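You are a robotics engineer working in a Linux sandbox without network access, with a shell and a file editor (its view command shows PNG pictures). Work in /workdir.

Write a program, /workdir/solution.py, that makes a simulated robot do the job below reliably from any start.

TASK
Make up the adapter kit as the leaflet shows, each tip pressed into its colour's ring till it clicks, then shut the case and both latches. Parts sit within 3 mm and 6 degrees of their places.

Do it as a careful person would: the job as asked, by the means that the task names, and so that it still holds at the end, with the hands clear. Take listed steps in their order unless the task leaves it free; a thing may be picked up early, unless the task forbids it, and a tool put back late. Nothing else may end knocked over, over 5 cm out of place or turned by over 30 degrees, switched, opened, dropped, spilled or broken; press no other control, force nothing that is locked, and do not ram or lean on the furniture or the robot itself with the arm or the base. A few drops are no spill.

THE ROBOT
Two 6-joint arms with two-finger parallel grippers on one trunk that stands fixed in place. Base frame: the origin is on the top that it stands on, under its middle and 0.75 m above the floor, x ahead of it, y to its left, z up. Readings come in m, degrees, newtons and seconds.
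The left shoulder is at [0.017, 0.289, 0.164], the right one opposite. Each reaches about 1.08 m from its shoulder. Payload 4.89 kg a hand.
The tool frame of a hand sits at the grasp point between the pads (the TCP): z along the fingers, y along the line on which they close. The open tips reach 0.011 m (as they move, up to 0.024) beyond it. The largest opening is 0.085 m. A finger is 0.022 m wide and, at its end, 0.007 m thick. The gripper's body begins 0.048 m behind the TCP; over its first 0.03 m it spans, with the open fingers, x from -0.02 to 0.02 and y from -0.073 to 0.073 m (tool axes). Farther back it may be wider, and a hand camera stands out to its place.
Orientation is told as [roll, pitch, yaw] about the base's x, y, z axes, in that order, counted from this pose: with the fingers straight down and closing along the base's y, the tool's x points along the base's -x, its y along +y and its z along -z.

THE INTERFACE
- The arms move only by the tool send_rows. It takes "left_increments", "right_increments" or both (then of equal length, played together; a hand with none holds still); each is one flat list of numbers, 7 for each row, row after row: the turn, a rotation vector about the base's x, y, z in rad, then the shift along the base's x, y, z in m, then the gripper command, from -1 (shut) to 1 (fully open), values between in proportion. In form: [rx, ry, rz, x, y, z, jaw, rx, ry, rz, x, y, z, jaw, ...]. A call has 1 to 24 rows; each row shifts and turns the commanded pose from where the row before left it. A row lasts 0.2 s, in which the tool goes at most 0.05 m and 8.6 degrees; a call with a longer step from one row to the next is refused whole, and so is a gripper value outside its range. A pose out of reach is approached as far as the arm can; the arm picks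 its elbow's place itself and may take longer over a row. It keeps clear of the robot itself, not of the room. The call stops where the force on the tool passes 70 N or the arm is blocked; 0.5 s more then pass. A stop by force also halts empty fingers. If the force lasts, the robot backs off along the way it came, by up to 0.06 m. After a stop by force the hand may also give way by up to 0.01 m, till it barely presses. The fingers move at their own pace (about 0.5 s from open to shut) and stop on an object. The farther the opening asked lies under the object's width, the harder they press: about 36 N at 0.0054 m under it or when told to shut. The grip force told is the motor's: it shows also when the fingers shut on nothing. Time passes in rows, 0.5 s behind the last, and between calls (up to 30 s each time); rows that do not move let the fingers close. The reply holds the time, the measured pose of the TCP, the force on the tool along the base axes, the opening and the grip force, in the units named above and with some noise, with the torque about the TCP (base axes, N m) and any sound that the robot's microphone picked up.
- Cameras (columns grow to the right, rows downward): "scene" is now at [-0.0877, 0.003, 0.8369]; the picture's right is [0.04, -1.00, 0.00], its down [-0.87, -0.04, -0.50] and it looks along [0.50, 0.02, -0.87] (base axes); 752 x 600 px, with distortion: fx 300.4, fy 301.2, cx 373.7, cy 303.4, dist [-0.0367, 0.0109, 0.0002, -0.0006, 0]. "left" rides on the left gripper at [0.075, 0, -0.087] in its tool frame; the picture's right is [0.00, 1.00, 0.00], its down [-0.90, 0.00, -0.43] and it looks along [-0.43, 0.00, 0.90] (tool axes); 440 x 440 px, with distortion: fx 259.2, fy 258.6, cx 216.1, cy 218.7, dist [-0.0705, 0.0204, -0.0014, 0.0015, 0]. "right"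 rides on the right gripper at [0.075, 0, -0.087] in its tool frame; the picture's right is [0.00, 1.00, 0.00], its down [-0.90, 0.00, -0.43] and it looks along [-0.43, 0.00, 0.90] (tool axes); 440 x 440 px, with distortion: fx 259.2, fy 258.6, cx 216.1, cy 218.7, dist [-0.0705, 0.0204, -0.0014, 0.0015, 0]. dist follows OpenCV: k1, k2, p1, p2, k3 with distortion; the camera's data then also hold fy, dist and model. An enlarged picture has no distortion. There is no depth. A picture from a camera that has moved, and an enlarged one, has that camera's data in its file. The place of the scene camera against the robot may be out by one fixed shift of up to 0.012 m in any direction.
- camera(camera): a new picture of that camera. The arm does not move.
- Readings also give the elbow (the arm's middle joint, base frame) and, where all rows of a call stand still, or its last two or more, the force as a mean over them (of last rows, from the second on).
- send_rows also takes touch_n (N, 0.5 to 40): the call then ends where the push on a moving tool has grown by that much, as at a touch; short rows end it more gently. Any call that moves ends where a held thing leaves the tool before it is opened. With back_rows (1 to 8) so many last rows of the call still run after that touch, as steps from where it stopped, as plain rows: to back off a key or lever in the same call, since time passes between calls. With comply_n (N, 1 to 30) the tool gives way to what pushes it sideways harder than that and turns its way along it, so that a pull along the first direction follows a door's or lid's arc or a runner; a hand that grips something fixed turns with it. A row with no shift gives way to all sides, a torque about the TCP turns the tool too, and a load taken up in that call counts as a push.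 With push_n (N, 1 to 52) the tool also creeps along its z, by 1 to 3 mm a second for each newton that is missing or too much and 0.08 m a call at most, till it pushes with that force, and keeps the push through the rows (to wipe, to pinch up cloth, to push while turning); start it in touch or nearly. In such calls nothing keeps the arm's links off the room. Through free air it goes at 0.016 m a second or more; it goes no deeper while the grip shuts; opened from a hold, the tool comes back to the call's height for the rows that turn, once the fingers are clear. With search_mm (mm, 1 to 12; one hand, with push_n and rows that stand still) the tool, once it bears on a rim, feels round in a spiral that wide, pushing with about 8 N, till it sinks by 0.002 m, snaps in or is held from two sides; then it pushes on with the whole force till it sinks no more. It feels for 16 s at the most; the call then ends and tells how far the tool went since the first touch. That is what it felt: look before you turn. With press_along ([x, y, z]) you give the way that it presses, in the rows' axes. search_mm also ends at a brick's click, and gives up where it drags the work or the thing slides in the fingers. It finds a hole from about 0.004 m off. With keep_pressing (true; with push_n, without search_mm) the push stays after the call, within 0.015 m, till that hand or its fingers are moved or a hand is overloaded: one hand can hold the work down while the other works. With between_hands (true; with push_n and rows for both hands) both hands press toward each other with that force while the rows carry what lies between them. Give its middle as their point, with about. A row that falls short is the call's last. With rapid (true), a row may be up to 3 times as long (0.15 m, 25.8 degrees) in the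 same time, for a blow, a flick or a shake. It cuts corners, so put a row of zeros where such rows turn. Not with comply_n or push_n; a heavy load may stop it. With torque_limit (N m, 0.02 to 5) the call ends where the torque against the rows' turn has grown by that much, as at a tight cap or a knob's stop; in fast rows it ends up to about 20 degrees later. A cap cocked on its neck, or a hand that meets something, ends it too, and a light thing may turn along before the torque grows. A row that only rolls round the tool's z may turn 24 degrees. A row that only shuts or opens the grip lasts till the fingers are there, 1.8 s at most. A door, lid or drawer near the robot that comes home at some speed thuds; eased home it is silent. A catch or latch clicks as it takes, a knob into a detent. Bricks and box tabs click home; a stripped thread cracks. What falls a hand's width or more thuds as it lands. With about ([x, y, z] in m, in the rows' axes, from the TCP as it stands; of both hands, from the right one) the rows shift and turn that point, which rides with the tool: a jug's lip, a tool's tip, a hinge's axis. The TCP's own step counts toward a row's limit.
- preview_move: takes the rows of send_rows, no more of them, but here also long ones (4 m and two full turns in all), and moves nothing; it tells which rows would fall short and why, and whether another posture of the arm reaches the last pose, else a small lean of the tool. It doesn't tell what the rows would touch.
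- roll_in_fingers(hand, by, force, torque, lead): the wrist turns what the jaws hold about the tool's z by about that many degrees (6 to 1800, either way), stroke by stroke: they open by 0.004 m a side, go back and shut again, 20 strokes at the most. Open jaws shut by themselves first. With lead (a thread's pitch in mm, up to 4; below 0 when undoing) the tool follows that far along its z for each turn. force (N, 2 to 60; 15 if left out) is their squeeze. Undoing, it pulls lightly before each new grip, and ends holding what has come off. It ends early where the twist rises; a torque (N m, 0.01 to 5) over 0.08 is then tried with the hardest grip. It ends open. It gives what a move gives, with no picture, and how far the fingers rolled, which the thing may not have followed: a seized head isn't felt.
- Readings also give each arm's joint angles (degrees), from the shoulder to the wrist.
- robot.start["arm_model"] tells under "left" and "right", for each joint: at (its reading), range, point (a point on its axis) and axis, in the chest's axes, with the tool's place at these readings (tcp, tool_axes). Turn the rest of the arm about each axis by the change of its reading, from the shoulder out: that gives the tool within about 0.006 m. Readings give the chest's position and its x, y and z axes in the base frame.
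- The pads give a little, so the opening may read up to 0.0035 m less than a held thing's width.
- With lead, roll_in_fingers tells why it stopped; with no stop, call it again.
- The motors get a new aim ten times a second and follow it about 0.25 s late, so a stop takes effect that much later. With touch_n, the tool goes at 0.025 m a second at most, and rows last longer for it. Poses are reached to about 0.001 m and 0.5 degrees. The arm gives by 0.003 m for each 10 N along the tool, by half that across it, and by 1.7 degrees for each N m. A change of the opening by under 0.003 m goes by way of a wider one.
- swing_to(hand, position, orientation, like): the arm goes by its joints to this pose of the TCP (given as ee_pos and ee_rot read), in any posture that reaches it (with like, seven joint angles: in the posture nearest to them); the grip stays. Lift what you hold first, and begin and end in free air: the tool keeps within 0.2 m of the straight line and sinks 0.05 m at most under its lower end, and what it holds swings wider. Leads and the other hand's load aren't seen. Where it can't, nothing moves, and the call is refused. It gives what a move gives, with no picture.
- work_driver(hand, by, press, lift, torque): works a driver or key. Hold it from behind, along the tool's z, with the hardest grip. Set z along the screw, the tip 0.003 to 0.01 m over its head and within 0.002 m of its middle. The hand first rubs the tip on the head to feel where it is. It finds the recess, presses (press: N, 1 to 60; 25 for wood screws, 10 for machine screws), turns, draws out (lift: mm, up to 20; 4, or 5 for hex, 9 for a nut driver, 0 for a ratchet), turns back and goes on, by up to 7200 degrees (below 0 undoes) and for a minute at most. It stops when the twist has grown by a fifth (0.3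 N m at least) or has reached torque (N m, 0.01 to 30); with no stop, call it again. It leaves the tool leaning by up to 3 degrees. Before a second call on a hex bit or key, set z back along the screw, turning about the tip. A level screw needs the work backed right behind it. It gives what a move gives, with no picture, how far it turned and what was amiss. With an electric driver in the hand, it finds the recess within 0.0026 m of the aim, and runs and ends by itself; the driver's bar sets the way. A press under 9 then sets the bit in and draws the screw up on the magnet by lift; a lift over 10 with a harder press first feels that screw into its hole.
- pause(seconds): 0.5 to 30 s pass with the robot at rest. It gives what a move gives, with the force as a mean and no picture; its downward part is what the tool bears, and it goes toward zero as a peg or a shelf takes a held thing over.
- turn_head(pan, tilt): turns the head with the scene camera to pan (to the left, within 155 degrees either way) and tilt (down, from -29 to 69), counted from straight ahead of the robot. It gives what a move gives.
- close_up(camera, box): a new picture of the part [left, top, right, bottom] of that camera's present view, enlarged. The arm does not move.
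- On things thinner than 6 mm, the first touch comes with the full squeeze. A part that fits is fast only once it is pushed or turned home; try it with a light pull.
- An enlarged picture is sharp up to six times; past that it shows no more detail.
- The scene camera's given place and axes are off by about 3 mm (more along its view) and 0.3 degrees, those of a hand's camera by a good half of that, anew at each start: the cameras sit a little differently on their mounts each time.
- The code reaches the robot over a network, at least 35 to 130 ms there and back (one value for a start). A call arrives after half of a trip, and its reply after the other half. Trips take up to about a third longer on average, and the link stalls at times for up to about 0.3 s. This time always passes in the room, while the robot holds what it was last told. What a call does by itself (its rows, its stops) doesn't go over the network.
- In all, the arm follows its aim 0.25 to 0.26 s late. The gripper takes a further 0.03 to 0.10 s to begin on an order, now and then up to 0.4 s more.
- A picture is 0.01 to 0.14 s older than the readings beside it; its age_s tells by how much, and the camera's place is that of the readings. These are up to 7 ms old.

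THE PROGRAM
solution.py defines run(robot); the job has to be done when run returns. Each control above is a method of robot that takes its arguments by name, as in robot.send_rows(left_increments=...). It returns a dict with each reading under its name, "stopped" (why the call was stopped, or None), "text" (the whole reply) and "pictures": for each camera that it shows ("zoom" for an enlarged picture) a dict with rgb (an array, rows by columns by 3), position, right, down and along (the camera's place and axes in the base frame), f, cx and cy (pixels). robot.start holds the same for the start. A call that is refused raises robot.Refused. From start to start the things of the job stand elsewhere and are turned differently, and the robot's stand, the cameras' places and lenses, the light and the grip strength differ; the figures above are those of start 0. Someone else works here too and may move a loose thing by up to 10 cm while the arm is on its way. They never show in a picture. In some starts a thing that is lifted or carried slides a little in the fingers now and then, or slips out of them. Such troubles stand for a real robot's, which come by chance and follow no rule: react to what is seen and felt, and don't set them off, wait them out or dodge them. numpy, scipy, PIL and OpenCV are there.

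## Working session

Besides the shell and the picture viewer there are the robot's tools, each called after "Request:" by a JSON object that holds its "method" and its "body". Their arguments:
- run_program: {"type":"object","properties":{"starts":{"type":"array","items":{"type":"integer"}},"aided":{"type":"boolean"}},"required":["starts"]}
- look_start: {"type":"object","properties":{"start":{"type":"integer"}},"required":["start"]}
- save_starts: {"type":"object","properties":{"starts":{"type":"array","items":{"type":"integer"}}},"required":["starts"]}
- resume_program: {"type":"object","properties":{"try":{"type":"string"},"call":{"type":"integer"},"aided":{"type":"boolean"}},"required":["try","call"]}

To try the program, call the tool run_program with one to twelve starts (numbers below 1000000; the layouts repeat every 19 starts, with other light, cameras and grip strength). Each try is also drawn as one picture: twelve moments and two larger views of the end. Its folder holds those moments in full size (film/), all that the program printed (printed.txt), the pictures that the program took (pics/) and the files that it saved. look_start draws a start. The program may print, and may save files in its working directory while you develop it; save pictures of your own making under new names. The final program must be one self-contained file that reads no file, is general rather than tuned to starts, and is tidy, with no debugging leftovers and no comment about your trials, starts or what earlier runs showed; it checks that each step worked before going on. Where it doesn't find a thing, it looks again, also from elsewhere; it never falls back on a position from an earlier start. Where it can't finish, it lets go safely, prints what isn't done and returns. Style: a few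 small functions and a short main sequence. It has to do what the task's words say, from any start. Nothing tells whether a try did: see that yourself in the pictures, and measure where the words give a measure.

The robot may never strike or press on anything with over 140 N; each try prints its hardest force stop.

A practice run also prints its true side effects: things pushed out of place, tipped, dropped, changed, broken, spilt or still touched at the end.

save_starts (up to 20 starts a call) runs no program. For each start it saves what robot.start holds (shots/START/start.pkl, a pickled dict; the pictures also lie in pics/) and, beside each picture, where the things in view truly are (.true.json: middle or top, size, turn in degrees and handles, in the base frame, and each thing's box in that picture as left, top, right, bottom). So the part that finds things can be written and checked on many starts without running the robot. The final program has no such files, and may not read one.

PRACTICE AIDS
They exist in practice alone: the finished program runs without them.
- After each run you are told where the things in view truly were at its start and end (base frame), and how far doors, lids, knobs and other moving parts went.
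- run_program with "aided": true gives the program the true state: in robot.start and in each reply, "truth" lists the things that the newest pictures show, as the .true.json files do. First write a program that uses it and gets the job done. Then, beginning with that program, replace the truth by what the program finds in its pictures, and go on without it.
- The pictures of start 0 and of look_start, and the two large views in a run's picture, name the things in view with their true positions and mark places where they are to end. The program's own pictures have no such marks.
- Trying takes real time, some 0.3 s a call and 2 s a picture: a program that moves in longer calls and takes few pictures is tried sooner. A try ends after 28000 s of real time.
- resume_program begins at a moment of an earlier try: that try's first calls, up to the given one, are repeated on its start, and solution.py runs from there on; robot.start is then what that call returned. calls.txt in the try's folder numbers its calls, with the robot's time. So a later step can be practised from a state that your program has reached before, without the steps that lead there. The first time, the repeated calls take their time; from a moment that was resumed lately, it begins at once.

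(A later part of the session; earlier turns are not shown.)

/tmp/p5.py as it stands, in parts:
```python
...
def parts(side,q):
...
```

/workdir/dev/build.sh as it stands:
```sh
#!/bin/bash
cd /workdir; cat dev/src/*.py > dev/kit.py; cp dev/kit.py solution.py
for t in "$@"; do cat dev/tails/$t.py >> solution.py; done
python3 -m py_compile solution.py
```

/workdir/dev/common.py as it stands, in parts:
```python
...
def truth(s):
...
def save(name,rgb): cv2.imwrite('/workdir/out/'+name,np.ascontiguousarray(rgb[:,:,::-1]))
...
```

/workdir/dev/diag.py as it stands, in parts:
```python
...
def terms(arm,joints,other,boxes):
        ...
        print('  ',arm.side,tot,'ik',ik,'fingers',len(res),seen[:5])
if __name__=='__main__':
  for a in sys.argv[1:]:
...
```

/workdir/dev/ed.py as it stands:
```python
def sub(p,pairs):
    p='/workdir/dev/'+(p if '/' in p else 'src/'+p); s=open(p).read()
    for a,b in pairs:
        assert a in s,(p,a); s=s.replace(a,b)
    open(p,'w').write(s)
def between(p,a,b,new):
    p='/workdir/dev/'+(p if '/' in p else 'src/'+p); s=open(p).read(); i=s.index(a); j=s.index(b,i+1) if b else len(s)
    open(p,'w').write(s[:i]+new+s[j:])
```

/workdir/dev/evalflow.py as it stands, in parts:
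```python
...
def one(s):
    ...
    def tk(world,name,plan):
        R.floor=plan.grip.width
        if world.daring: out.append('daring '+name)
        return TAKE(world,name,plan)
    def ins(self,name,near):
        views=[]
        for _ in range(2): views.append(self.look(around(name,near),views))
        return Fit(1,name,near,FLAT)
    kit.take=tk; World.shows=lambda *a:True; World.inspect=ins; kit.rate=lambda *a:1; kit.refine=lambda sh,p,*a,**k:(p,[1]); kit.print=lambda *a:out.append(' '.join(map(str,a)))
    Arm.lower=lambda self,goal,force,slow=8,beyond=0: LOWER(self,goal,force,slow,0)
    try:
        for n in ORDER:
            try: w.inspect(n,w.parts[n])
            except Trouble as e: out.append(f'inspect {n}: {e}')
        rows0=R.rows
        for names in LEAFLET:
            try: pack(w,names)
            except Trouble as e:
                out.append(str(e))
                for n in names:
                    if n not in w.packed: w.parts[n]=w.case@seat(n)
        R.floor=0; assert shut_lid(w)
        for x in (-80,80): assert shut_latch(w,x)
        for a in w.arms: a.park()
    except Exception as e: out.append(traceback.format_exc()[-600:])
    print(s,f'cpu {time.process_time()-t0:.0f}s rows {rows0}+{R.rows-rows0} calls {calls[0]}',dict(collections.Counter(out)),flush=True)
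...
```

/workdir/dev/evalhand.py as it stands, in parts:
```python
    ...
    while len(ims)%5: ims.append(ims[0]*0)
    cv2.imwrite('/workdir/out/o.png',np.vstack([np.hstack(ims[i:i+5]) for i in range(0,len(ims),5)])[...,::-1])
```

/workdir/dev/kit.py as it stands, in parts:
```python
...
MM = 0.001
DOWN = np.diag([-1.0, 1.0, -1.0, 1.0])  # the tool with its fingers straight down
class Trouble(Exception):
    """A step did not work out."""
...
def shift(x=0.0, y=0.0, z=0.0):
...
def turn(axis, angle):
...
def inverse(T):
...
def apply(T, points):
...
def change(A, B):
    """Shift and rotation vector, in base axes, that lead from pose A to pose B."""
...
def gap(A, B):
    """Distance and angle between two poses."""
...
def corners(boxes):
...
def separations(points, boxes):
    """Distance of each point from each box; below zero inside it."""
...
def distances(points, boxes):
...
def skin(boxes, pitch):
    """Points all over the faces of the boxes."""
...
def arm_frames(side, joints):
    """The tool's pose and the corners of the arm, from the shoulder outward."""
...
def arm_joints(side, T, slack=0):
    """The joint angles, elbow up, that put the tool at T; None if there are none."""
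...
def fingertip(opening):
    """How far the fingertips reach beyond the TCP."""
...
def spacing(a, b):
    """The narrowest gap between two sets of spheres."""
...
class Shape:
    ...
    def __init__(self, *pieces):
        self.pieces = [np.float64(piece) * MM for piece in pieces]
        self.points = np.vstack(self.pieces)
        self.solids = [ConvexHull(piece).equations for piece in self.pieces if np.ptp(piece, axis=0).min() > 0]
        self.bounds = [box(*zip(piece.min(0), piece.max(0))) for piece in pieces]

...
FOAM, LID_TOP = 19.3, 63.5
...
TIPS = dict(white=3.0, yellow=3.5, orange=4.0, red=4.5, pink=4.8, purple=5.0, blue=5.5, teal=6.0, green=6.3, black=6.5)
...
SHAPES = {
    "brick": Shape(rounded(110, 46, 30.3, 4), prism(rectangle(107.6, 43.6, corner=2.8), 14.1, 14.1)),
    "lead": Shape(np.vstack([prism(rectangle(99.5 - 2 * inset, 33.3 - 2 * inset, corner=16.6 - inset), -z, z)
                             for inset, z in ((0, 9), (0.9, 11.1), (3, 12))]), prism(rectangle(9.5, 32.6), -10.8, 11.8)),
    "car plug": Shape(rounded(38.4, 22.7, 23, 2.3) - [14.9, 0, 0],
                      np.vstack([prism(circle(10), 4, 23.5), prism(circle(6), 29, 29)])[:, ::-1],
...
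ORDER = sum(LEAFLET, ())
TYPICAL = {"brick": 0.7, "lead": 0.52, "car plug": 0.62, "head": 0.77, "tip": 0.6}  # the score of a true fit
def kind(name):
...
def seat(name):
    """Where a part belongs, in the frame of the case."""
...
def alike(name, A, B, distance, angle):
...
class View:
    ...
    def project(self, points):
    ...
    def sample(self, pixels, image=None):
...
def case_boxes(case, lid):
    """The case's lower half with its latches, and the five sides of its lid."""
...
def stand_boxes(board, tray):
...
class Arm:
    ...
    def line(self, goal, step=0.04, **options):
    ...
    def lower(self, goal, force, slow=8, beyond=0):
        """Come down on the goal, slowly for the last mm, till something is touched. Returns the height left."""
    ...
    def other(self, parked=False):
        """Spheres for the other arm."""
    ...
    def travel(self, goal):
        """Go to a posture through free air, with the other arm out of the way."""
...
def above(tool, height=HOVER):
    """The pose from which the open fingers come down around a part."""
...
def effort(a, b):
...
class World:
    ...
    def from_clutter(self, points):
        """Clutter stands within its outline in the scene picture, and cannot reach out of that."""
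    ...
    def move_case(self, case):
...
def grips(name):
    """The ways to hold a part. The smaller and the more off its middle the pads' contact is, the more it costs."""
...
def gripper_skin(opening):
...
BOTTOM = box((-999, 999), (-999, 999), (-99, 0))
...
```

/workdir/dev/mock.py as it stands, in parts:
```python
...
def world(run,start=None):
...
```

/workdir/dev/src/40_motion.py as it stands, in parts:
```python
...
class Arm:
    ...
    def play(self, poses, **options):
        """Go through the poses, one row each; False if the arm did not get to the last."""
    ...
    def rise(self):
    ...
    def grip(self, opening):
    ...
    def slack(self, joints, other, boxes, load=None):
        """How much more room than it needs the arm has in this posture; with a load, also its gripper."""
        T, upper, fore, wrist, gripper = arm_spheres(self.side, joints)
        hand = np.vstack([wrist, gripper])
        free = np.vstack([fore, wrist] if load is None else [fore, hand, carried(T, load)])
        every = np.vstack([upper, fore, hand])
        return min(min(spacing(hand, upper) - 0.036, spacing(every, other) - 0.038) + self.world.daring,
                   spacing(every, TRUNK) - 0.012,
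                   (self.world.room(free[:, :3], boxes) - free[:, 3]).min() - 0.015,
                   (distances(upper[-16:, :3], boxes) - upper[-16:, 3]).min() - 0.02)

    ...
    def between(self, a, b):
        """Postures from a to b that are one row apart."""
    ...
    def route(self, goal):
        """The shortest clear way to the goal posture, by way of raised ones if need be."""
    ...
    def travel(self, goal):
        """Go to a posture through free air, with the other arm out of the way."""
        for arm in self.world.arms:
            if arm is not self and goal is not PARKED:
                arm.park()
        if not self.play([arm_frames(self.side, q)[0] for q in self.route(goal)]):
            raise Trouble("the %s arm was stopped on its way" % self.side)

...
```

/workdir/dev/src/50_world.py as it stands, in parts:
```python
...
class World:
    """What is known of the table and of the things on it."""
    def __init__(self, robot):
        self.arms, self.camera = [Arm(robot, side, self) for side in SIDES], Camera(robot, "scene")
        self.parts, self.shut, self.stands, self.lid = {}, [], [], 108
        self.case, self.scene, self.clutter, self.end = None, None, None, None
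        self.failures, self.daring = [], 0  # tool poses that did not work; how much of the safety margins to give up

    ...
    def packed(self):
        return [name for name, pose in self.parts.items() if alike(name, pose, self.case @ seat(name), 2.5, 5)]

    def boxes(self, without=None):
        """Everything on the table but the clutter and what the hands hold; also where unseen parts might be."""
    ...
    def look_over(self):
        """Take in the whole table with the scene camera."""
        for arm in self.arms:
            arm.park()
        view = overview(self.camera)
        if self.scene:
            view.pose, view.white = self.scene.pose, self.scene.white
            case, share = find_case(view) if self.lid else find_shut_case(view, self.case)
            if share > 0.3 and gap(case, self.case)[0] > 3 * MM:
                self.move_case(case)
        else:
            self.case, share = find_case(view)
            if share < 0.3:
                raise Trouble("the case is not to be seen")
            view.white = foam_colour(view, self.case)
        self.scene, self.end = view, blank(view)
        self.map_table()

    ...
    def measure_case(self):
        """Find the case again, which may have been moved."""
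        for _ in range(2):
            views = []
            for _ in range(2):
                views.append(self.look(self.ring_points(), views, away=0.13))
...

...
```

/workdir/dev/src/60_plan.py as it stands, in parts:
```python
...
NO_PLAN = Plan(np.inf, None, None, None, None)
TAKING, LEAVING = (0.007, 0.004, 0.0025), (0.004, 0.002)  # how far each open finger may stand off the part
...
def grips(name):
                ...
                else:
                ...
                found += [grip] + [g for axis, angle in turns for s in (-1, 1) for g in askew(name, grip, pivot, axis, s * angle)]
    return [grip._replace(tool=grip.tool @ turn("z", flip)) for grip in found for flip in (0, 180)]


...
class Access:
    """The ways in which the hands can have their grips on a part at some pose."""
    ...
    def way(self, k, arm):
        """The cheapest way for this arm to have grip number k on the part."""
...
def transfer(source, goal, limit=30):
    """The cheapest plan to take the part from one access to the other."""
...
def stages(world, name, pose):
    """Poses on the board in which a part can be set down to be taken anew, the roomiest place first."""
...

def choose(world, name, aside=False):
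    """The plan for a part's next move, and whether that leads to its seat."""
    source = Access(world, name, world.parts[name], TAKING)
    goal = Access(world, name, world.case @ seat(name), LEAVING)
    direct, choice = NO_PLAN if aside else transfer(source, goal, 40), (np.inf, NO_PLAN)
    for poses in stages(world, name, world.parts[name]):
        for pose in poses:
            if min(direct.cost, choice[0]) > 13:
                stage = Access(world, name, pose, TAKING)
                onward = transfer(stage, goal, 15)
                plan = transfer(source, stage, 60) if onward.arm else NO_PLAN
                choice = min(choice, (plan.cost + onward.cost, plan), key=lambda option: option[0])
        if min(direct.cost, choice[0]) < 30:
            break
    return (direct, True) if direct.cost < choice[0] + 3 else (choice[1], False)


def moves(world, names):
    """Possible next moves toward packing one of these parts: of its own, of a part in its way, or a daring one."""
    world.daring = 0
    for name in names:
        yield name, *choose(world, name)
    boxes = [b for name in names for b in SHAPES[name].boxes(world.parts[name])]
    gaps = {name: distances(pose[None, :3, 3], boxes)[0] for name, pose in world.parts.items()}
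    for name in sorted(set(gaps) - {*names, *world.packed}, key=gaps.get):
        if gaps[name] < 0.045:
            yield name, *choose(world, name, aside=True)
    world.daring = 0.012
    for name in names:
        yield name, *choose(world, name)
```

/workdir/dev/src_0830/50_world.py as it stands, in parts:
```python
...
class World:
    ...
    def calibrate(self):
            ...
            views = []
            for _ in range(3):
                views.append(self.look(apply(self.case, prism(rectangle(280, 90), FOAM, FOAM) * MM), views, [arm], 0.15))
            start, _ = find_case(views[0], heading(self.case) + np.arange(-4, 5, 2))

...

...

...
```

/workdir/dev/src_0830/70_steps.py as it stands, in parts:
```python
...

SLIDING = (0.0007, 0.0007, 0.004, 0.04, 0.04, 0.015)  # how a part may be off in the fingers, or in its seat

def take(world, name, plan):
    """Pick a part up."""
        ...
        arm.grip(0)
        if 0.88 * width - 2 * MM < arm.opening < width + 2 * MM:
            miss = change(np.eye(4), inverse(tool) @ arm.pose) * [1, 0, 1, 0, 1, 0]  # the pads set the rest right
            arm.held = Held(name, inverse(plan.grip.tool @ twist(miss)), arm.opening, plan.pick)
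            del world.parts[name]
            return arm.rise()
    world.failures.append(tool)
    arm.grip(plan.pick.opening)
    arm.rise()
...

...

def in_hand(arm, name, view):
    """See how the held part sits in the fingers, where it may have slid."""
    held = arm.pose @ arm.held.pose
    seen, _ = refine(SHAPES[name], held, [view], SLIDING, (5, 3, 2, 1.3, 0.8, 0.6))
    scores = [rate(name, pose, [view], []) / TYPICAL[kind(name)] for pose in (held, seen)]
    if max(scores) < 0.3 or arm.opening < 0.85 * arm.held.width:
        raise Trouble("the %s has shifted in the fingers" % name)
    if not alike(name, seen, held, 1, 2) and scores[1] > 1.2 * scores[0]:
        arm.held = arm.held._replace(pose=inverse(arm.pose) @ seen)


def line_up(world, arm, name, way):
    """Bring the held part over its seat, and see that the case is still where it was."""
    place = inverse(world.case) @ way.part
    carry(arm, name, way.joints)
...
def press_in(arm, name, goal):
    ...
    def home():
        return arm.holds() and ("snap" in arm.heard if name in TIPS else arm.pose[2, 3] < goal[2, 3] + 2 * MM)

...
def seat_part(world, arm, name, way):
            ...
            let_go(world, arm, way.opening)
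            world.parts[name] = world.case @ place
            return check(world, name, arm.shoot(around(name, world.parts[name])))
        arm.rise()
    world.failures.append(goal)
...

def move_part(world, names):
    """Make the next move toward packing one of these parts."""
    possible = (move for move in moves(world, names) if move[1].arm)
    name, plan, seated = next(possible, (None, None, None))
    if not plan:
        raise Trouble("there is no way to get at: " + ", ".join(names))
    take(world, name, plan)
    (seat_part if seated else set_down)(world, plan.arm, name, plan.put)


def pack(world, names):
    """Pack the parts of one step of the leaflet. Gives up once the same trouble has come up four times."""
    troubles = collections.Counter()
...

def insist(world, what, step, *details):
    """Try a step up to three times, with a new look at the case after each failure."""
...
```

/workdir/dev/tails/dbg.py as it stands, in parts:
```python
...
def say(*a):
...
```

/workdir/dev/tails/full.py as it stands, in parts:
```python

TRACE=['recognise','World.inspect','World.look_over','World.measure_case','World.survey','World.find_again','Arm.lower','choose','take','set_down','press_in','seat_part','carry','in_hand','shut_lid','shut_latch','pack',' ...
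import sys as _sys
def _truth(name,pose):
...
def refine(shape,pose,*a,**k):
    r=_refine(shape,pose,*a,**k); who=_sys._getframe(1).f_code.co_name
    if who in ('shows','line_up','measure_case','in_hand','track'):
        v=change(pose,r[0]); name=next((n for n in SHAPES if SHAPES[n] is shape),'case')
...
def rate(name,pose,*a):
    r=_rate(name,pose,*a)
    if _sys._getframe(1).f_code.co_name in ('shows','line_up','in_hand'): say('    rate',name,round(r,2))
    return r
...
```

```bash
cd /workdir/dev; sed -n 75,135p /workdir/runs/027_start5/log.txt | cut -c1-220
```

```text
 116  262     rate brick 0.56
 116  262 seat_part (_,left,brick,_) -> None 
 116  262 choose (_,lead) -> (None,False) 4s
 116  262 choose (_,lead) -> (Plan(left 15.2+3.9+2.6 p48 w36 o50),False) 5s
 118  276     fit shows lead [0.1, -0.2, 0.0] [-0.0, -0.0, -0.5] [0.54] truth-belief [-0.3, 0.1, -0.0] tilt 0/0 yaw -85.0/95
 118  276     rate lead 0.57
 120  279     play l 11 {'touch_n': 3} True miss [0.6, 0.5, -1.1] F [0.0, -0.4, 0.1] open 0.0502
 120  279 lower (left,[211.3 456.8 32.8 y95 t132],3) -> -0.001 
 124  284     play l 17 {} False miss [-7.5, -34.0, 19.5] F [0.4, -0.4, -0.6] open 0.0501
 124  284 inspect (_,lead,[206.3 433.9 12.0 y95 t0]) TROUBLE the left arm was stopped on its way
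 124  284 take (_,lead,Plan(left 15.2+3.9+2.6 p48 w36 o50)) TROUBLE the left arm was stopped on its way
 124  284 choose (_,lead) -> (None,False) 5s
 124  284 choose (_,lead) -> (Plan(left 12.7+6.0+3.7 p27 w36 o50),False) 5s
 126  296     fit shows lead [2.3, -1.7, 0.0] [-0.0, -0.0, -3.1] [0.48] truth-belief [1.7, -0.9, -0.0] tilt 0/0 yaw -88.0/95
 126  296     rate lead 0.56
 130  302 recognise ((lead),(_,_),[206.3 433.9 12.0 y95 t0],..) -> ((0.611,lead,[208.7 432.2 12.0 y92 t0],..),0.611) 
 130  302     found lead 0.61 truth-belief [-0.7, 0.8, -0.0] tilt 0/0 yaw -88.0/92
 130  302 inspect (_,lead,[206.3 433.9 12.0 y95 t0]) -> (0.611,lead,[208.7 432.2 12.0 y92 t0],..) 
 130  302 take (_,lead,Plan(left 12.7+6.0+3.7 p27 w36 o50)) TROUBLE the lead has moved
 130  302 choose (_,lead) -> (None,False) 4s
 130  302 choose (_,lead) -> (Plan(left 16.2+3.8+2.6 p35 w36 o50),False) 4s
 133  318     fit shows lead [-0.1, 0.2, 0.0] [-0.0, -0.0, -0.1] [0.52] truth-belief [-0.7, 0.8, -0.0] tilt 0/0 yaw -88.0/92
 133  318     rate lead 0.58
 135  322     play l 11 {'touch_n': 3} True miss [1.0, 0.8, 0.4] F [-0.3, -0.3, -0.3] open 0.0501
 135  322 lower (left,[214.8 458.0 34.0 y92 t145],3) -> 0.0 
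 142  333 recognise ((lead),(_,_),[208.7 432.2 12.0 y92 t0],..) -> ((0.613,lead,[210.8 431.4 12.0 y90 t0],..),0.613) 
 142  333     found lead 0.61 truth-belief [-0.8, 0.6, -0.0] tilt 0/0 yaw -90.0/90
 142  333 inspect (_,lead,[208.7 432.2 12.0 y92 t0]) -> (0.613,lead,[210.8 431.4 12.0 y90 t0],..) 
 142  333 take (_,lead,Plan(left 16.2+3.8+2.6 p35 w36 o50)) TROUBLE the fingers did not get hold of the lead
 142  333 choose (_,lead) -> (None,False) 
 142  333 choose (_,lead) -> (Plan(right 14.7+2.6+1.2 p19 w36 o50),False) 3s
 146  351     fit shows lead [0.2, 0.4, 0.0] [0.0, -0.0, -0.1] [0.39] truth-belief [-0.8, 0.6, -0.0] tilt 0/0 yaw -90.0/90
 146  351     rate lead 0.45
 148  354     play r 11 {'touch_n': 3} True miss [0.5, 0.7, -0.1] F [0.2, -1.3, -0.7] open 0.0499
 148  354 lower (right,[217.9 447.4 35.0 y-90 t161],3) -> -0.0 
 150  358     send_rows {} stopped: stopped in row 4 (right hand): the held thing left the tool []
 151  359 take (_,lead,Plan(right 14.7+2.6+1.2 p19 w36 o50)) -> None 
 151  359 carry (right,lead,[18.815, 5.337, 119.003, 107.17, 98.26, -114.935]) TROUBLE the lead has slipped out of the fingers
 151  359 set_down (_,right,lead,_) TROUBLE the lead has slipped out of the fingers
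 159  365 look_over (_) -> None 5s
 164  381 recognise ((lead),(_,_),[212.7 430.8 15.0 y90 t0],..) -> ((0.513,lead,[215.2 431.7 12.0 y92 t0],..),0.513) 
 164  381     found lead 0.51 truth-belief [-0.2, 0.3, -0.0] tilt 0/0 yaw -88.0/92
 164  381 inspect (_,lead,[212.7 430.8 15.0 y90 t0]) -> (0.513,lead,[215.2 431.7 12.0 y92 t0],..) 
 164  381 survey (_,(lead)) -> None 
 164  381 find_again (_,(lead)) -> None 7s
 164  381 choose (_,lead) -> (Plan(left 14.7+9.2+3.7 p27 w36 o50),False) 5s
 167  397     fit shows lead [-0.1, 0.2, 0.0] [-0.0, -0.0, 0.1] [0.5] truth-belief [-0.2, 0.3, -0.0] tilt 0/0 yaw -88.0/92
 167  397     rate lead 0.56
 169  401     play l 11 {'touch_n': 3} True miss [-0.0, -0.3, 0.6] F [-0.3, -0.9, -0.2] open 0.0501
 169  401 lower (left,[221.3 454.9 33.9 y92 t153],3) -> 0.001 
 171  404 take (_,lead,Plan(left 14.7+9.2+3.7 p27 w36 o50)) -> None 
 173  414 carry (left,lead,[44.094, 27.605, 102.455, 149.764, 70.692, -0.902]) -> None 
 175  418     send_rows {'touch_n': 2.5} stopped: stopped in row 13 (left hand): the force on the tool changed by as much as was asked []
 175  418     play l 13 {'touch_n': 2.5} False miss [0.2, 1.1, 3.4] F [-1.4, -0.2, 0.6] open 0.038
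 175  418 lower (left,[376.6 -209.7 50.5 y135 t153],2.5) -> 0.001 
 181  426 recognise ((lead),(_,_),[387.3 -230.6 28.6 y135 t0],..) -> ((0.601,lead,[387.9 -230.1 28.0 y134 t0],..),0.601) 
 181  426     found lead 0.6 truth-belief [0.1, 1.1, -0.0] tilt 0/0 yaw -46.0/134
 181  426 inspect (_,lead,[387.3 -230.6 28.6 y135 t0]) -> (0.601,lead,[387.9 -230.1 28.0 y134 t0],..) 
 181  426 set_down (_,left,lead,_) -> None 
 181  426 choose (_,lead) -> (Plan(left 0.6+0.6+1.5 p0 w33 o47),True) 
 183  430     fit shows lead [0.1, 0.1, 0.0] [-0.0, -0.0, 0.0] [0.47] truth-belief [0.1, 1.1, -0.0] tilt 0/0 yaw -46.0/134
```

```bash
cd /workdir/dev; python3 - <<'EOF'
from ed import *
sub('60_plan.py',[("    return [grip._replace(tool=grip.tool @ turn(\"z\", flip)) for grip in found for flip in (0, 180)]",
 "    return [grip._replace(tool=grip.tool @ turn(\"z\", flip)) for grip in found if grip.cost < 25 for flip in (0, 180)]")])
between('60_plan.py','def choose(world, name','','''def choose(world, name, aside=False):
    """The plan for a part's next move, and whether that leads to its seat."""
    source = Access(world, name, world.parts[name], TAKING)
    goal = Access(world, name, world.case @ seat(name), LEAVING)
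    direct, staged = NO_PLAN if aside else transfer(source, goal, 40), NO_PLAN
    for poses in stages(world, name, world.parts[name]):
        for pose in poses:
            if min(direct.cost, staged.cost) > 13:
                stage = Access(world, name, pose, TAKING)
                plan = transfer(source, stage, min(staged.cost - 3, 45))
                total = plan.cost + transfer(stage, goal, 15).cost if plan.arm else np.inf
                staged = plan._replace(cost=total) if total < staged.cost else staged
        if min(direct.cost, staged.cost) < 30:
            break
    return (direct, True) if direct.cost < staged.cost + 3 else (staged, False)


def next_move(world, names):
    """Choose a move toward packing one of these parts: its own, a daring one, or that of a part in its way."""
    boxes = [b for name in names for b in SHAPES[name].boxes(world.parts[name])]
    neighbours = [name for name, pose in world.parts.items()
                  if name not in names + world.packed and distances(pose[None, :3, 3], boxes)[0] < 0.045]
    options = [(penalty + 4 * rank, name, daring) for rank, name in enumerate(names)
               for penalty, daring in ((0, 0), (12, 0.012), (20, 0.022))] + [(26, name, 0) for name in neighbours]
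    choice = np.inf, None, 0, NO_PLAN, False
    for penalty, name, world.daring in sorted(options):
        if penalty + 8 < choice[0]:
            plan, seats = choose(world, name, aside=name in neighbours)
            choice = min(choice, (penalty + plan.cost, name, world.daring, plan, seats), key=lambda option: option[0])
    _, name, world.daring, plan, seats = choice
    if not plan.arm:
        raise Trouble("there is no way to get at: " + ", ".join(names))
    return name, plan, seats
''')
sub('40_motion.py',[("spacing(every, other) - 0.038) + self.world.daring,","spacing(every, other) - 0.038) + min(self.world.daring, 0.012),"),
("        if not self.play([arm_frames(self.side, q)[0] for q in self.route(goal)]):\n",
 "        care = {\"touch_n\": 8} if self.world.daring > 0.012 else {}\n        if not self.play([arm_frames(self.side, q)[0] for q in self.route(goal)], **care):\n")])
sub('50_world.py',[("        self.parts, self.shut, self.stands, self.lid = {}, [], [], 108\n","        self.parts, self.clicked, self.shut, self.stands, self.lid = {}, set(), [], [], 108\n"),
("        return [name for name, pose in self.parts.items() if alike(name, pose, self.case @ seat(name), 2.5, 5)]\n",
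 "        return [name for name, pose in self.parts.items()\n                if alike(name, pose, self.case @ seat(name), 2.5, 5) and (name in self.clicked or name not in TIPS)]\n")])
sub('70_steps.py',[("        if 0.88 * width - 2 * MM < arm.opening < width + 2 * MM:\n","        if (0.3 if plan.grip.askew else 0.88) * width - 2 * MM < arm.opening < width + 2 * MM:\n"),
("            del world.parts[name]\n            return arm.rise()\n","            del world.parts[name]\n            world.clicked.discard(name)\n            return arm.rise()\n"),
("arm.pose[2, 3] < goal[2, 3] + 2 * MM)","arm.pose[2, 3] < goal[2, 3] + 4 * MM)"),
("            world.parts[name] = world.case @ place\n","            world.parts[name] = world.case @ place\n            world.clicked.add(name)\n"),
("    for _ in range(3):\n        line_up(","    for _ in range(2):\n        line_up("),
("""    possible = (move for move in moves(world, names) if move[1].arm)
    name, plan, seated = next(possible, (None, None, None))
    if not plan:
        raise Trouble("there is no way to get at: " + ", ".join(names))
    take(world, name, plan)
    (seat_part if seated else set_down)(world, plan.arm, name, plan.put)
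""","""    name, plan, seats = next_move(world, names)
    take(world, name, plan)
    (seat_part if seats else set_down)(world, plan.arm, name, plan.put)
    world.daring = 0
""")])
between('70_steps.py','def in_hand(','def line_up','''def in_hand(arm, name, view):
    """See how the held part sits in the fingers, where it may have slid."""
    if arm.opening < 0.85 * arm.held.width:
        raise Trouble("the %s has shifted in the fingers" % name)
    held = arm.pose @ arm.held.pose
    poses = [held] + [refine(SHAPES[name], shift(z=slide * MM) @ held, [view], SLIDING, (2, 1.3, 0.8, 0.6))[0]
                      for slide in range(-9, 7, 3)]
    score, seen = max(((rate(name, pose, [view], []) / (1 + 60 * gap(pose, held)[0]), pose) for pose in poses),
                      key=lambda option: option[0])
    if score > 0.28 * TYPICAL[kind(name)] and not alike(name, seen, held, 2, 2.5):
        arm.held = arm.held._replace(pose=inverse(arm.pose) @ seen)


''')
sub('70_steps.py',[("SLIDING = (0.0007, 0.0007, 0.004, 0.04, 0.04, 0.015)","SLIDING = (0.0007, 0.0007, 0.003, 0.035, 0.035, 0.015)")])
sub('tails/full.py',[("'choose',","'choose','next_move',"),("    if who in ('shows','line_up','measure_case','in_hand','track'):","    if who in ('shows','line_up','measure_case'):"),("('shows','line_up','in_hand'): say","('shows','line_up'): say")])
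open('/workdir/dev/tails/full.py','a').write('''_in_hand=in_hand
def in_hand(arm,name,view):
    before=arm.pose@arm.held.pose; _in_hand(arm,name,view); after=arm.pose@arm.held.pose
    say('    hand',name,np.round(change(before,after)[:3]*1000,1).tolist(),_truth(name,after))
''')
EOF
./build.sh full extra dbg; sed -n '/^def pack/,/^# ---/p' src/70_steps.py; export OMP_NUM_THREADS=1; timeout 570 python3 evalflow.py 5 16 9 0 2>&1 | tail -20
```

```text
def pack(world, names):
    """Pack the parts of one step of the leaflet. Gives up once the same trouble has come up four times."""
    troubles = collections.Counter()
    for _ in range(10 + 4 * len(names)):
        todo = [name for name in names if name not in world.packed]
        if not todo or 4 in troubles.values():
            break
        try:
            put_back(world)
            if all(name in world.parts for name in todo):
                move_part(world, todo)
            else:
                world.find_again(todo)
        except Trouble as trouble:
            print(trouble)
            troubles[str(trouble)] += 1
    if not set(names) <= set(world.packed):
        raise Trouble("a step of the leaflet cannot be finished")


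# ---------------------------------------------------------------- shutting the case
5 cpu 58s rows 425+1696 calls 279 {'daring lead': 1}
16 cpu 78s rows 455+2023 calls 315 {'daring brick': 1}
0 cpu 51s rows 501+1787 calls 286 {}
9 cpu 119s rows 516+1617 calls 252 {'there is no way to get at: green': 4, 'a step of the leaflet cannot be finished': 1}
```

```bash
cd /workdir/dev; cat > top.py <<'EOF'
from mock import *
def top(w,centre,half=0.2,extra=(),name='o.png',size=900):
    im=np.full((size,size,3),255,np.uint8); k=size/2/half
    def px(p): return np.int32(np.c_[size/2-(p[:,1]-centre[1])*k,size/2-(p[:,0]-centre[0])*k])
    g=np.stack(np.meshgrid(centre[0]+half-np.arange(size)/k,centre[1]+half-np.arange(size)/k,[0],indexing='ij'),-1)[:,:,0]
    im[w.clutter.sample(w.clutter.project(g))[...,0]<0]=(255,220,180)
    for c in sorted(corners(w.boxes()),key=lambda c:c[:,2].max()):
        z=c[:,2].max(); cv2.polylines(im,[cv2.convexHull(px(c))],True,(int(min(z*4000,255)),0,int(max(255-z*4000,0))),1)
    for n,p in w.parts.items(): cv2.putText(im,n,tuple(int(x) for x in px(p[None,:3,3])[0]),0,0.4,(0,0,0),1)
    for c in extra: cv2.polylines(im,[cv2.convexHull(px(c))],True,(0,170,0),1)
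    f='/workdir/out/'+name
    if os.path.exists(f): os.remove(f)
    save(name,im)
EOF
python3 - <<'EOF'
from top import *
w=world('off/9',9); t=truth(9)
print(t.get('green barrel tip'), t['kit case'])
w.parts['green']=shift(0.395,-0.11,0.006)@turn('z',176+90)@turn('y',90)@shift(z=0.005)
print(np.round(inverse(w.case)@w.parts['green'],4)); print(np.round(inverse(w.stands[0])@w.parts['green'],4))
top(w,(0.33,-0.05),0.3)
im=cv2.imread('/workdir/out/o.png'); s=cv2.imread('/workdir/shots/9/pics/000_scene.png')
cv2.imwrite('/workdir/out/o.png',np.hstack([im,cv2.resize(s[100:500,180:580],(900,900),interpolation=cv2.INTER_CUBIC)]))
EOF
```

```text
{'name': 'green barrel tip', 'centre': [0.395, -0.11, 0.006], 'size': [0.012, 0.012, 0.033], 'yaw': 176.0, 'tilt': 90, 'foot_top_z': [-0.001, 0.013]} {'name': 'kit case', 'centre': [0.275, 0.067, 0.011], 'size': [0.29, 0.205, 0.022], 'yaw': 165.0, 'tilt': 0, 'foot_top_z': [0.0, 0.022]}
[[-0.     -0.9831 -0.1828 -0.1617]
 [ 0.     -0.1828  0.9831  0.2082]
 [-1.      0.      0.      0.006 ]
 [ 0.      0.      0.      1.    ]]
[[-0.      0.0679  0.9977 -0.1348]
 [-0.      0.9977 -0.0679  0.0622]
 [-1.     -0.     -0.      0.006 ]
 [ 0.      0.      0.      1.    ]]
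```

View /workdir/out/o.png

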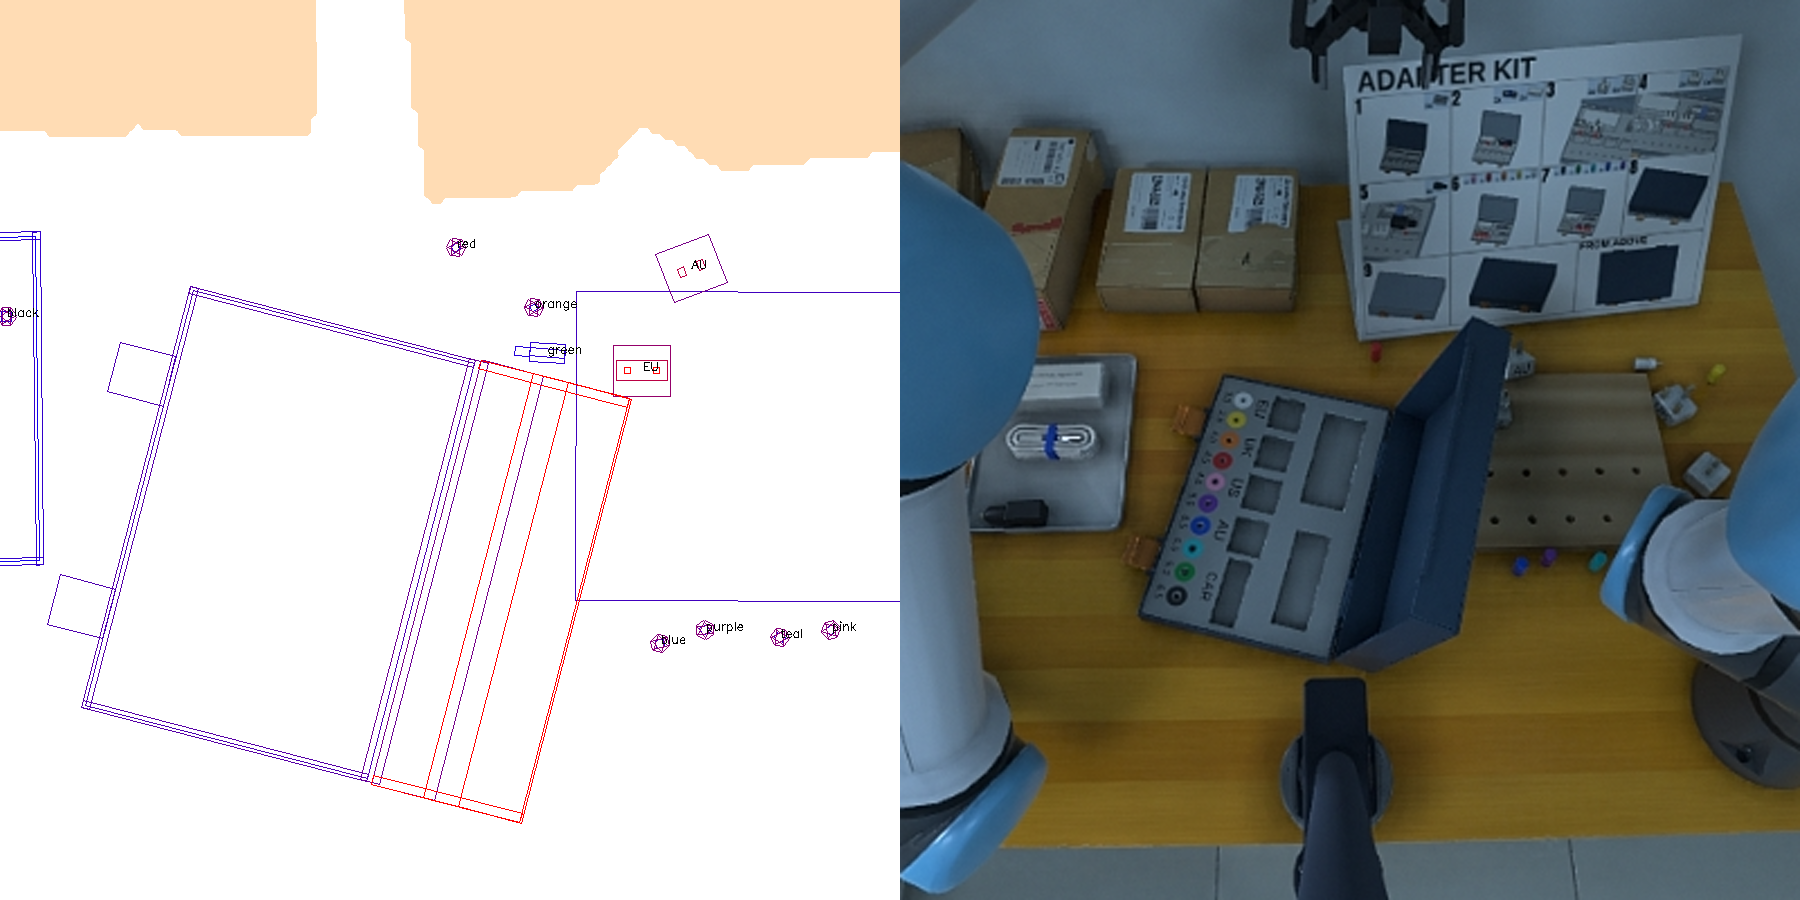

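```bash
cd /workdir/dev; cat > near.py <<'EOF'
from diag import *
def nearest(w,n,count=25):
    A=Access(w,n,w.parts[n],TAKING); res=[]; G=grips(n); print(np.isfinite(A.leaning).sum())
    for k,sp in np.argwhere(np.isfinite(A.leaning)):
        T=A.tools[k,sp]; wd=G[k].width; B=A.near+[BOTTOM]
        def g(T,op):
            s=separations(apply(T,gripper_skin(op)),B); i,j=np.unravel_index(s.argmin(),s.shape); return round(s.min()*1000,1),int(i),np.round(gripper_skin(op)[j]*1000).astype(int).tolist()
        m=min([g(T,wd),g(T,wd+0.005)]+[g(above(T,h),wd+0.005) for h in (0.012,0.03,0.06)])
        res.append((m,k,sp))
    for m,k,sp in sorted(res,reverse=True)[:count]:
        T=A.tools[k,sp]; arms=[]
        for arm in w.arms:
            q=[arm_joints(arm.side,x) for x in (T,above(T))]
            if all(x is not None for x in q):
                a,b=[terms(arm,x,arm.other(True),A.boxes) for x in q]; t={x:min(a[x],b[x]) for x in a}; key=min(t,key=t.get); arms.append((arm.side,key,round(t[key]*1000)))
        print(m,round(G[k].cost,1),G[k].width,np.round(T[:3,2],2),round(w.from_clutter(apply(T,gripper_skin(0.02))).min()*1000),arms)
if __name__=='__main__':
    w=world('off/9',9)
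    for m in ORDER[:ORDER.index('green')]: w.parts[m]=w.case@seat(m)
    w.parts['green']=shift(0.395,-0.11,0.006)@turn('z',176+90)@turn('y',90)@shift(z=0.005)
    nearest(w,'green')
EOF
python3 near.py | sed 's/np.float64//g'
```

```text
540
((-2.5), 3, [6, -29, -36]) 12.3 0.013 [ 0.14  0.48 -0.87] 56 [('left', 'boxes', -32), ('right', 'boxes', -32)]
((-2.5), 3, [-24, 24, -93]) 12.3 0.013 [ 0.14  0.48 -0.87] 56 [('left', 'boxes', -32), ('right', 'boxes', -32)]
((-2.7), 5, [6, 18, -95]) 8.7 0.015 [ 0.07  0.25 -0.97] 47 [('left', 'boxes', -41), ('right', 'boxes', -41)]
((-2.7), 5, [-7, -18, -95]) 8.7 0.015 [ 0.07  0.25 -0.97] 47 [('left', 'boxes', -41), ('right', 'boxes', -41)]
((-2.7), 5, [-8, 20, 14]) 13.9 0.013 [ 0.19  0.68 -0.71] 65 [('left', 'boxes', -4), ('right', 'boxes', -2)]
((-2.8), 6, [11, -16, 13]) 15.7 0.012 [ 0.19  0.68 -0.71] 67 [('left', 'boxes', -3), ('right', 'boxes', 2)]
((-2.8), 6, [-11, 16, 13]) 15.7 0.012 [ 0.19  0.68 -0.71] 67 [('left', 'boxes', -3), ('right', 'boxes', 2)]
((-2.8), 5, [7, -20, -17]) 11.4 0.021 [-0. -0. -1.] 40 [('left', 'boxes', -39), ('right', 'boxes', -39)]
((-2.8), 5, [7, -20, -17]) 10.9 0.021 [-0. -0. -1.] 40 [('left', 'boxes', -39), ('right', 'boxes', -39)]
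((-2.8), 5, [-7, 20, -17]) 11.4 0.021 [-0. -0. -1.] 40 [('left', 'boxes', -39), ('right', 'boxes', -39)]
((-2.8), 5, [-7, 20, -17]) 10.9 0.021 [-0. -0. -1.] 40 [('left', 'boxes', -39), ('right', 'boxes', -39)]
((-2.9), 5, [11, -21, 19]) 16.9 0.03 [-0.26  0.02 -0.97] 18 [('left', 'clutter', -23), ('right', 'clutter', -23)]
((-2.9), 5, [8, -19, 18]) 13.6 0.013 [ 0.19  0.68 -0.71] 62 [('left', 'boxes', -8), ('right', 'boxes', -8)]
((-2.9), 5, [8, -20, 10]) 10.1 0.013 [ 0.14  0.48 -0.87] 56 [('left', 'boxes', -32), ('right', 'boxes', -32)]
((-2.9), 5, [8, -22, -2]) 8.3 0.0119 [ 0.05  0.71 -0.71] 54 [('left', 'clutter', 4), ('right', 'boxes', 9)]
((-2.9), 5, [8, -22, -2]) 4.8 0.0119 [ 0.05  0.71 -0.71] 54 [('left', 'clutter', 4), ('right', 'boxes', 10)]
((-2.9), 5, [4, 24, 10]) 8.5 0.015 [-0. -0. -1.] 42 [('left', 'boxes', -39), ('right', 'boxes', -39)]
((-2.9), 5, [4, 24, -18]) 9.1 0.015 [-0. -0. -1.] 42 [('left', 'boxes', -39), ('right', 'boxes', -39)]
((-2.9), 5, [4, -20, 18]) 12.7 0.015 [-0.18  0.47 -0.87] 31 [('left', 'clutter', -43), ('right', 'boxes', 4)]
((-2.9), 5, [4, -22, -6]) 4.5 0.0119 [ 0.03  0.5  -0.87] 48 [('left', 'boxes', -19), ('right', 'boxes', -19)]
((-2.9), 5, [-4, 22, -6]) 4.5 0.0119 [ 0.03  0.5  -0.87] 48 [('left', 'boxes', -19), ('right', 'boxes', -19)]
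((-2.9), 5, [-4, -19, -14]) 0.9 0.0119 [ 0.  0. -1.] 39 [('left', 'boxes', -40), ('right', 'boxes', -40)]
((-2.9), 5, [-4, -24, 10]) 8.5 0.015 [-0. -0. -1.] 42 [('left', 'boxes', -39), ('right', 'boxes', -39)]
((-2.9), 5, [-4, -24, -18]) 9.1 0.015 [-0. -0. -1.] 42 [('left', 'boxes', -39), ('right', 'boxes', -39)]
((-2.9), 5, [-6, 17, -53]) 0.9 0.0119 [ 0.  0. -1.] 39 [('left', 'boxes', -40), ('right', 'boxes', -40)]
```

```bash
cd /workdir/dev; cat > t1.py <<'EOF'
from diag import *
for d in (0.01,0.015,0.02,0.03):
    w=world('off/9',9)
    for m in ORDER[:ORDER.index('green')]: w.parts[m]=w.case@seat(m); w.clicked.add(m)
    w.parts['green']=shift(0.395,-0.11,0.006)@turn('z',176+90)@turn('y',90)@shift(z=0.005)
    w.move_case(w.case@shift(d))
    p,s=choose(w,'green'); print(d,p.arm and (p.cost,s,p.grip.cost,p.pick.cost,np.round((p.pick.part@p.grip.tool)[:3,2],2)))
EOF
python3 t1.py | sed 's/np.float64//g'
```

```text
0.01 ((34.686888662959085), False, (16.22127443618606), (9.268165037731116), array([-0.25,  0.66, -0.71]))
0.015 ((29.107556458297168), False, (16.275268120547896), (3.545517341305392), array([-0.25,  0.66, -0.71]))
0.02 ((27.422669758841764), False, (12.977917521642834), (4.380410831213265), array([-0.25,  0.66, -0.71]))
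0.03 ((17.342322360510277), False, (4.613807371263763), (2.8693185035084854), array([ 0.06,  0.86, -0.5 ]))
```

```bash
cd /workdir/dev; python3 - <<'EOF'
from ed import *
between('70_steps.py','def move_part(','def pack(','''def move_part(world, names):
    """Make the next move toward packing one of these parts."""
    name, plan, seats = next_move(world, names)
    if plan.arm:
        take(world, name, plan)
        (seat_part if seats else set_down)(world, plan.arm, name, plan.put)
    elif not make_room(world, lambda: min(choose(world, name)[0].cost for name in names)):
        raise Trouble("there is no way to get at: " + ", ".join(names))
    world.daring = 0


''')
sub('60_plan.py',[('''    if not plan.arm:
        raise Trouble("there is no way to get at: " + ", ".join(names))
    return name, plan, seats''','''    return name, plan, seats''')])
between('70_steps.py','# ---------------------------------------------------------------- shutting the case','def insist(','''# ---------------------------------------------------------------- working the case

Stroke = collections.namedtuple("Stroke", "cost arm poses joints")


def plan_stroke(world, paths, facing=90):
    """The best way to lead shut fingertips along one of these paths, given in mm in the frame of the case."""
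    choice, boxes = Stroke(np.inf, None, None, None), world.boxes()
    for arm, (rank, path), flip in itertools.product(world.arms, enumerate(paths), (0, 180)):
        poses = [world.case @ shift(*np.multiply(point, MM)) @ shift(z=fingertip(0)) @ turn("z", facing + flip) @ DOWN
                 for point in path]
        joints = [arm_joints(arm.side, T) for T in [above(poses[0])] + poses]
        hand = np.vstack([apply(above(poses[0], height), gripper_skin(0)) for height in (0, 0.02, 0.04)])
        if all(q is not None for q in joints) and np.ptp(joints, axis=0)[5] < 120 and distances(hand, boxes).min() > MM:
            slack = min(arm.slack(q, arm.other(parked=True), boxes) for q in joints)
            cost = (effort(joints[0], arm.joints) / 20 + rank + 1000 * max(0.03 - slack, 0)
                    + 100 * max(0.01 - world.from_clutter(hand).min(), 0))
            choice = min(choice, Stroke(cost, arm, poses, joints[0]), key=lambda stroke: stroke.cost)
    return choice


def begin(stroke):
    """Bring the shut fingers to the start of a stroke."""
    if not stroke.arm:
        raise Trouble("the case is out of reach")
    stroke.arm.jaw = 0
    stroke.arm.travel(stroke.joints)
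    if stroke.arm.lower(stroke.poses[0], 3) > 3 * MM:
        stroke.arm.rise()
        raise Trouble("something is in the fingers' way")
    return stroke.arm, stroke.poses


def make_room(world, cost):
    """Push the case a little way off, if that makes the given cost a finite one. True if it was pushed."""
    case, options = world.case, []
    loose = [b for name, pose in world.parts.items() if name not in world.packed for b in SHAPES[name].boxes(pose)]
    for angle, start in ((0, (-164, 75)), (180, (164, 75)), (90, (0, -52)), (270, (0, 191))):
        way = turn("z", angle)[:3, 0]
        stroke = plan_stroke(world, [[np.r_[start, 7] + k * way for k in range(0, 39, 2)]], angle)
        world.move_case(case @ shift(*0.03 * way))
        shell = skin(sum(case_boxes(world.case, world.lid), []), 0.01)
        clear = distances(shell, loose + stand_boxes(*world.stands)).min() > 0 < world.from_clutter(shell * [1, 1, 0.1]).min()
        if stroke.arm and clear and np.linalg.norm(world.pushed + way) < 1.5:
            options.append((cost(), angle, way, stroke))
        world.move_case(case)
    if not options or min(options)[0] == np.inf:
        return False
    _, _, way, stroke = min(options)
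    arm, poses = begin(stroke)
    world.pushed += way
    arm.play(poses + poses[-2:-6:-1], touch_n=15)
    arm.rise()
    world.move_case(case @ shift(*0.03 * way))
    world.look_over()
    return True


def shut_lid(world):
    """Tip the lid forward from behind, and ease it down. True if it lies shut."""
    path = []
    for angle in (108, *range(100, 9, -6)):
        c, s = np.cos(np.radians(angle)), np.sin(np.radians(angle))
        out, up = (180, 75) if angle > 100 else (180, 55) if angle > 45 else (170, 44 + 11 * s)
        path.append((166.5 - out * c + up * s, 22 + out * s + up * c))
    arm, poses = begin(plan_stroke(world, [[(x, y, z) for y, z in path + [(0, LID_TOP)]] for x in (0, -50, 50, -100, 100)]))
    if arm.play(poses[1:-1]) and abs(arm.lower(poses[-1], 8, beyond=3)) < 2 * MM:
        world.lid = 0
    arm.rise()
    return world.lid == 0


def shut_latch(world, x):
    """Swing a latch up with the fingertips, and push it home. True if it clicks."""
    angles = np.radians(np.arange(80, 19, -5))
    arc = np.c_[np.full(13, x), -48.5 - 30.5 * np.sin(angles), 3.2 + 24.4 * (np.cos(angles) - 0.17)]
    path = np.vstack([arc[0] - [0, 4.5, 0], arc, arc[-1] + np.outer(range(1, 9), [0, 1.5, 0])])
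    paths = [path + [aside, 0, 0] for aside in (0, -10, 10)]
    if not plan_stroke(world, paths).arm:
        make_room(world, lambda: plan_stroke(world, paths).cost)
    arm, poses = begin(plan_stroke(world, paths))
    for part in [poses[1:-8]] + [[pose] for pose in poses[-8:]]:
        arm.play(part)
        clicked = "click" in arm.heard
        if clicked:
            break
    arm.line(shift(*-0.008 * world.case[:3, 1]) @ arm.aim)
    arm.rise()
    return clicked


''')
sub('50_world.py',[("        self.case, self.scene, self.clutter, self.end = None, None, None, None\n","        self.case, self.scene, self.clutter, self.end, self.pushed = None, None, None, None, np.zeros(3)\n")])
sub('tails/full.py',[("'next_move',","'next_move','make_room',")])
sub('./evalflow.py',[("    kit.take=tk;","    World.look_over=lambda s:out.append('look_over')\n    kit.take=tk;"),("if n not in w.packed: w.parts[n]=w.case@seat(n)","if n not in w.packed: w.parts[n]=w.case@seat(n); w.clicked.add(n)")])
EOF
./build.sh full extra dbg; export OMP_NUM_THREADS=1; timeout 570 python3 evalflow.py 9 3 11 12 13 14 15 17 18 2 2>&1 | tail -20
```

```text
3 cpu 32s rows 442+1789 calls 259 {}
11 cpu 60s rows 439+2008 calls 298 {}
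9 cpu 98s rows 516+1925 calls 284 {'look_over': 1}
13 cpu 49s rows 538+1881 calls 287 {}
12 cpu 81s rows 504+1945 calls 294 {}
14 cpu 33s rows 417+1624 calls 256 {}
17 cpu 26s rows 438+1404 calls 237 {}
15 cpu 56s rows 479+1666 calls 269 {}
18 cpu 45s rows 440+1832 calls 281 {}
2 cpu 29s rows 424+1705 calls 266 {}
```

```bash
cd /workdir/dev; python3 - <<'EOF'
from ed import *
sub('50_world.py',[("            if share > 0.3 and gap(case, self.case)[0] > 3 * MM:\n","            if share > 0.3 and np.greater(gap(case, self.case), (3 * MM, 1)).any():\n")])
EOF
./build.sh full extra dbg
```

```text
(no output)
```

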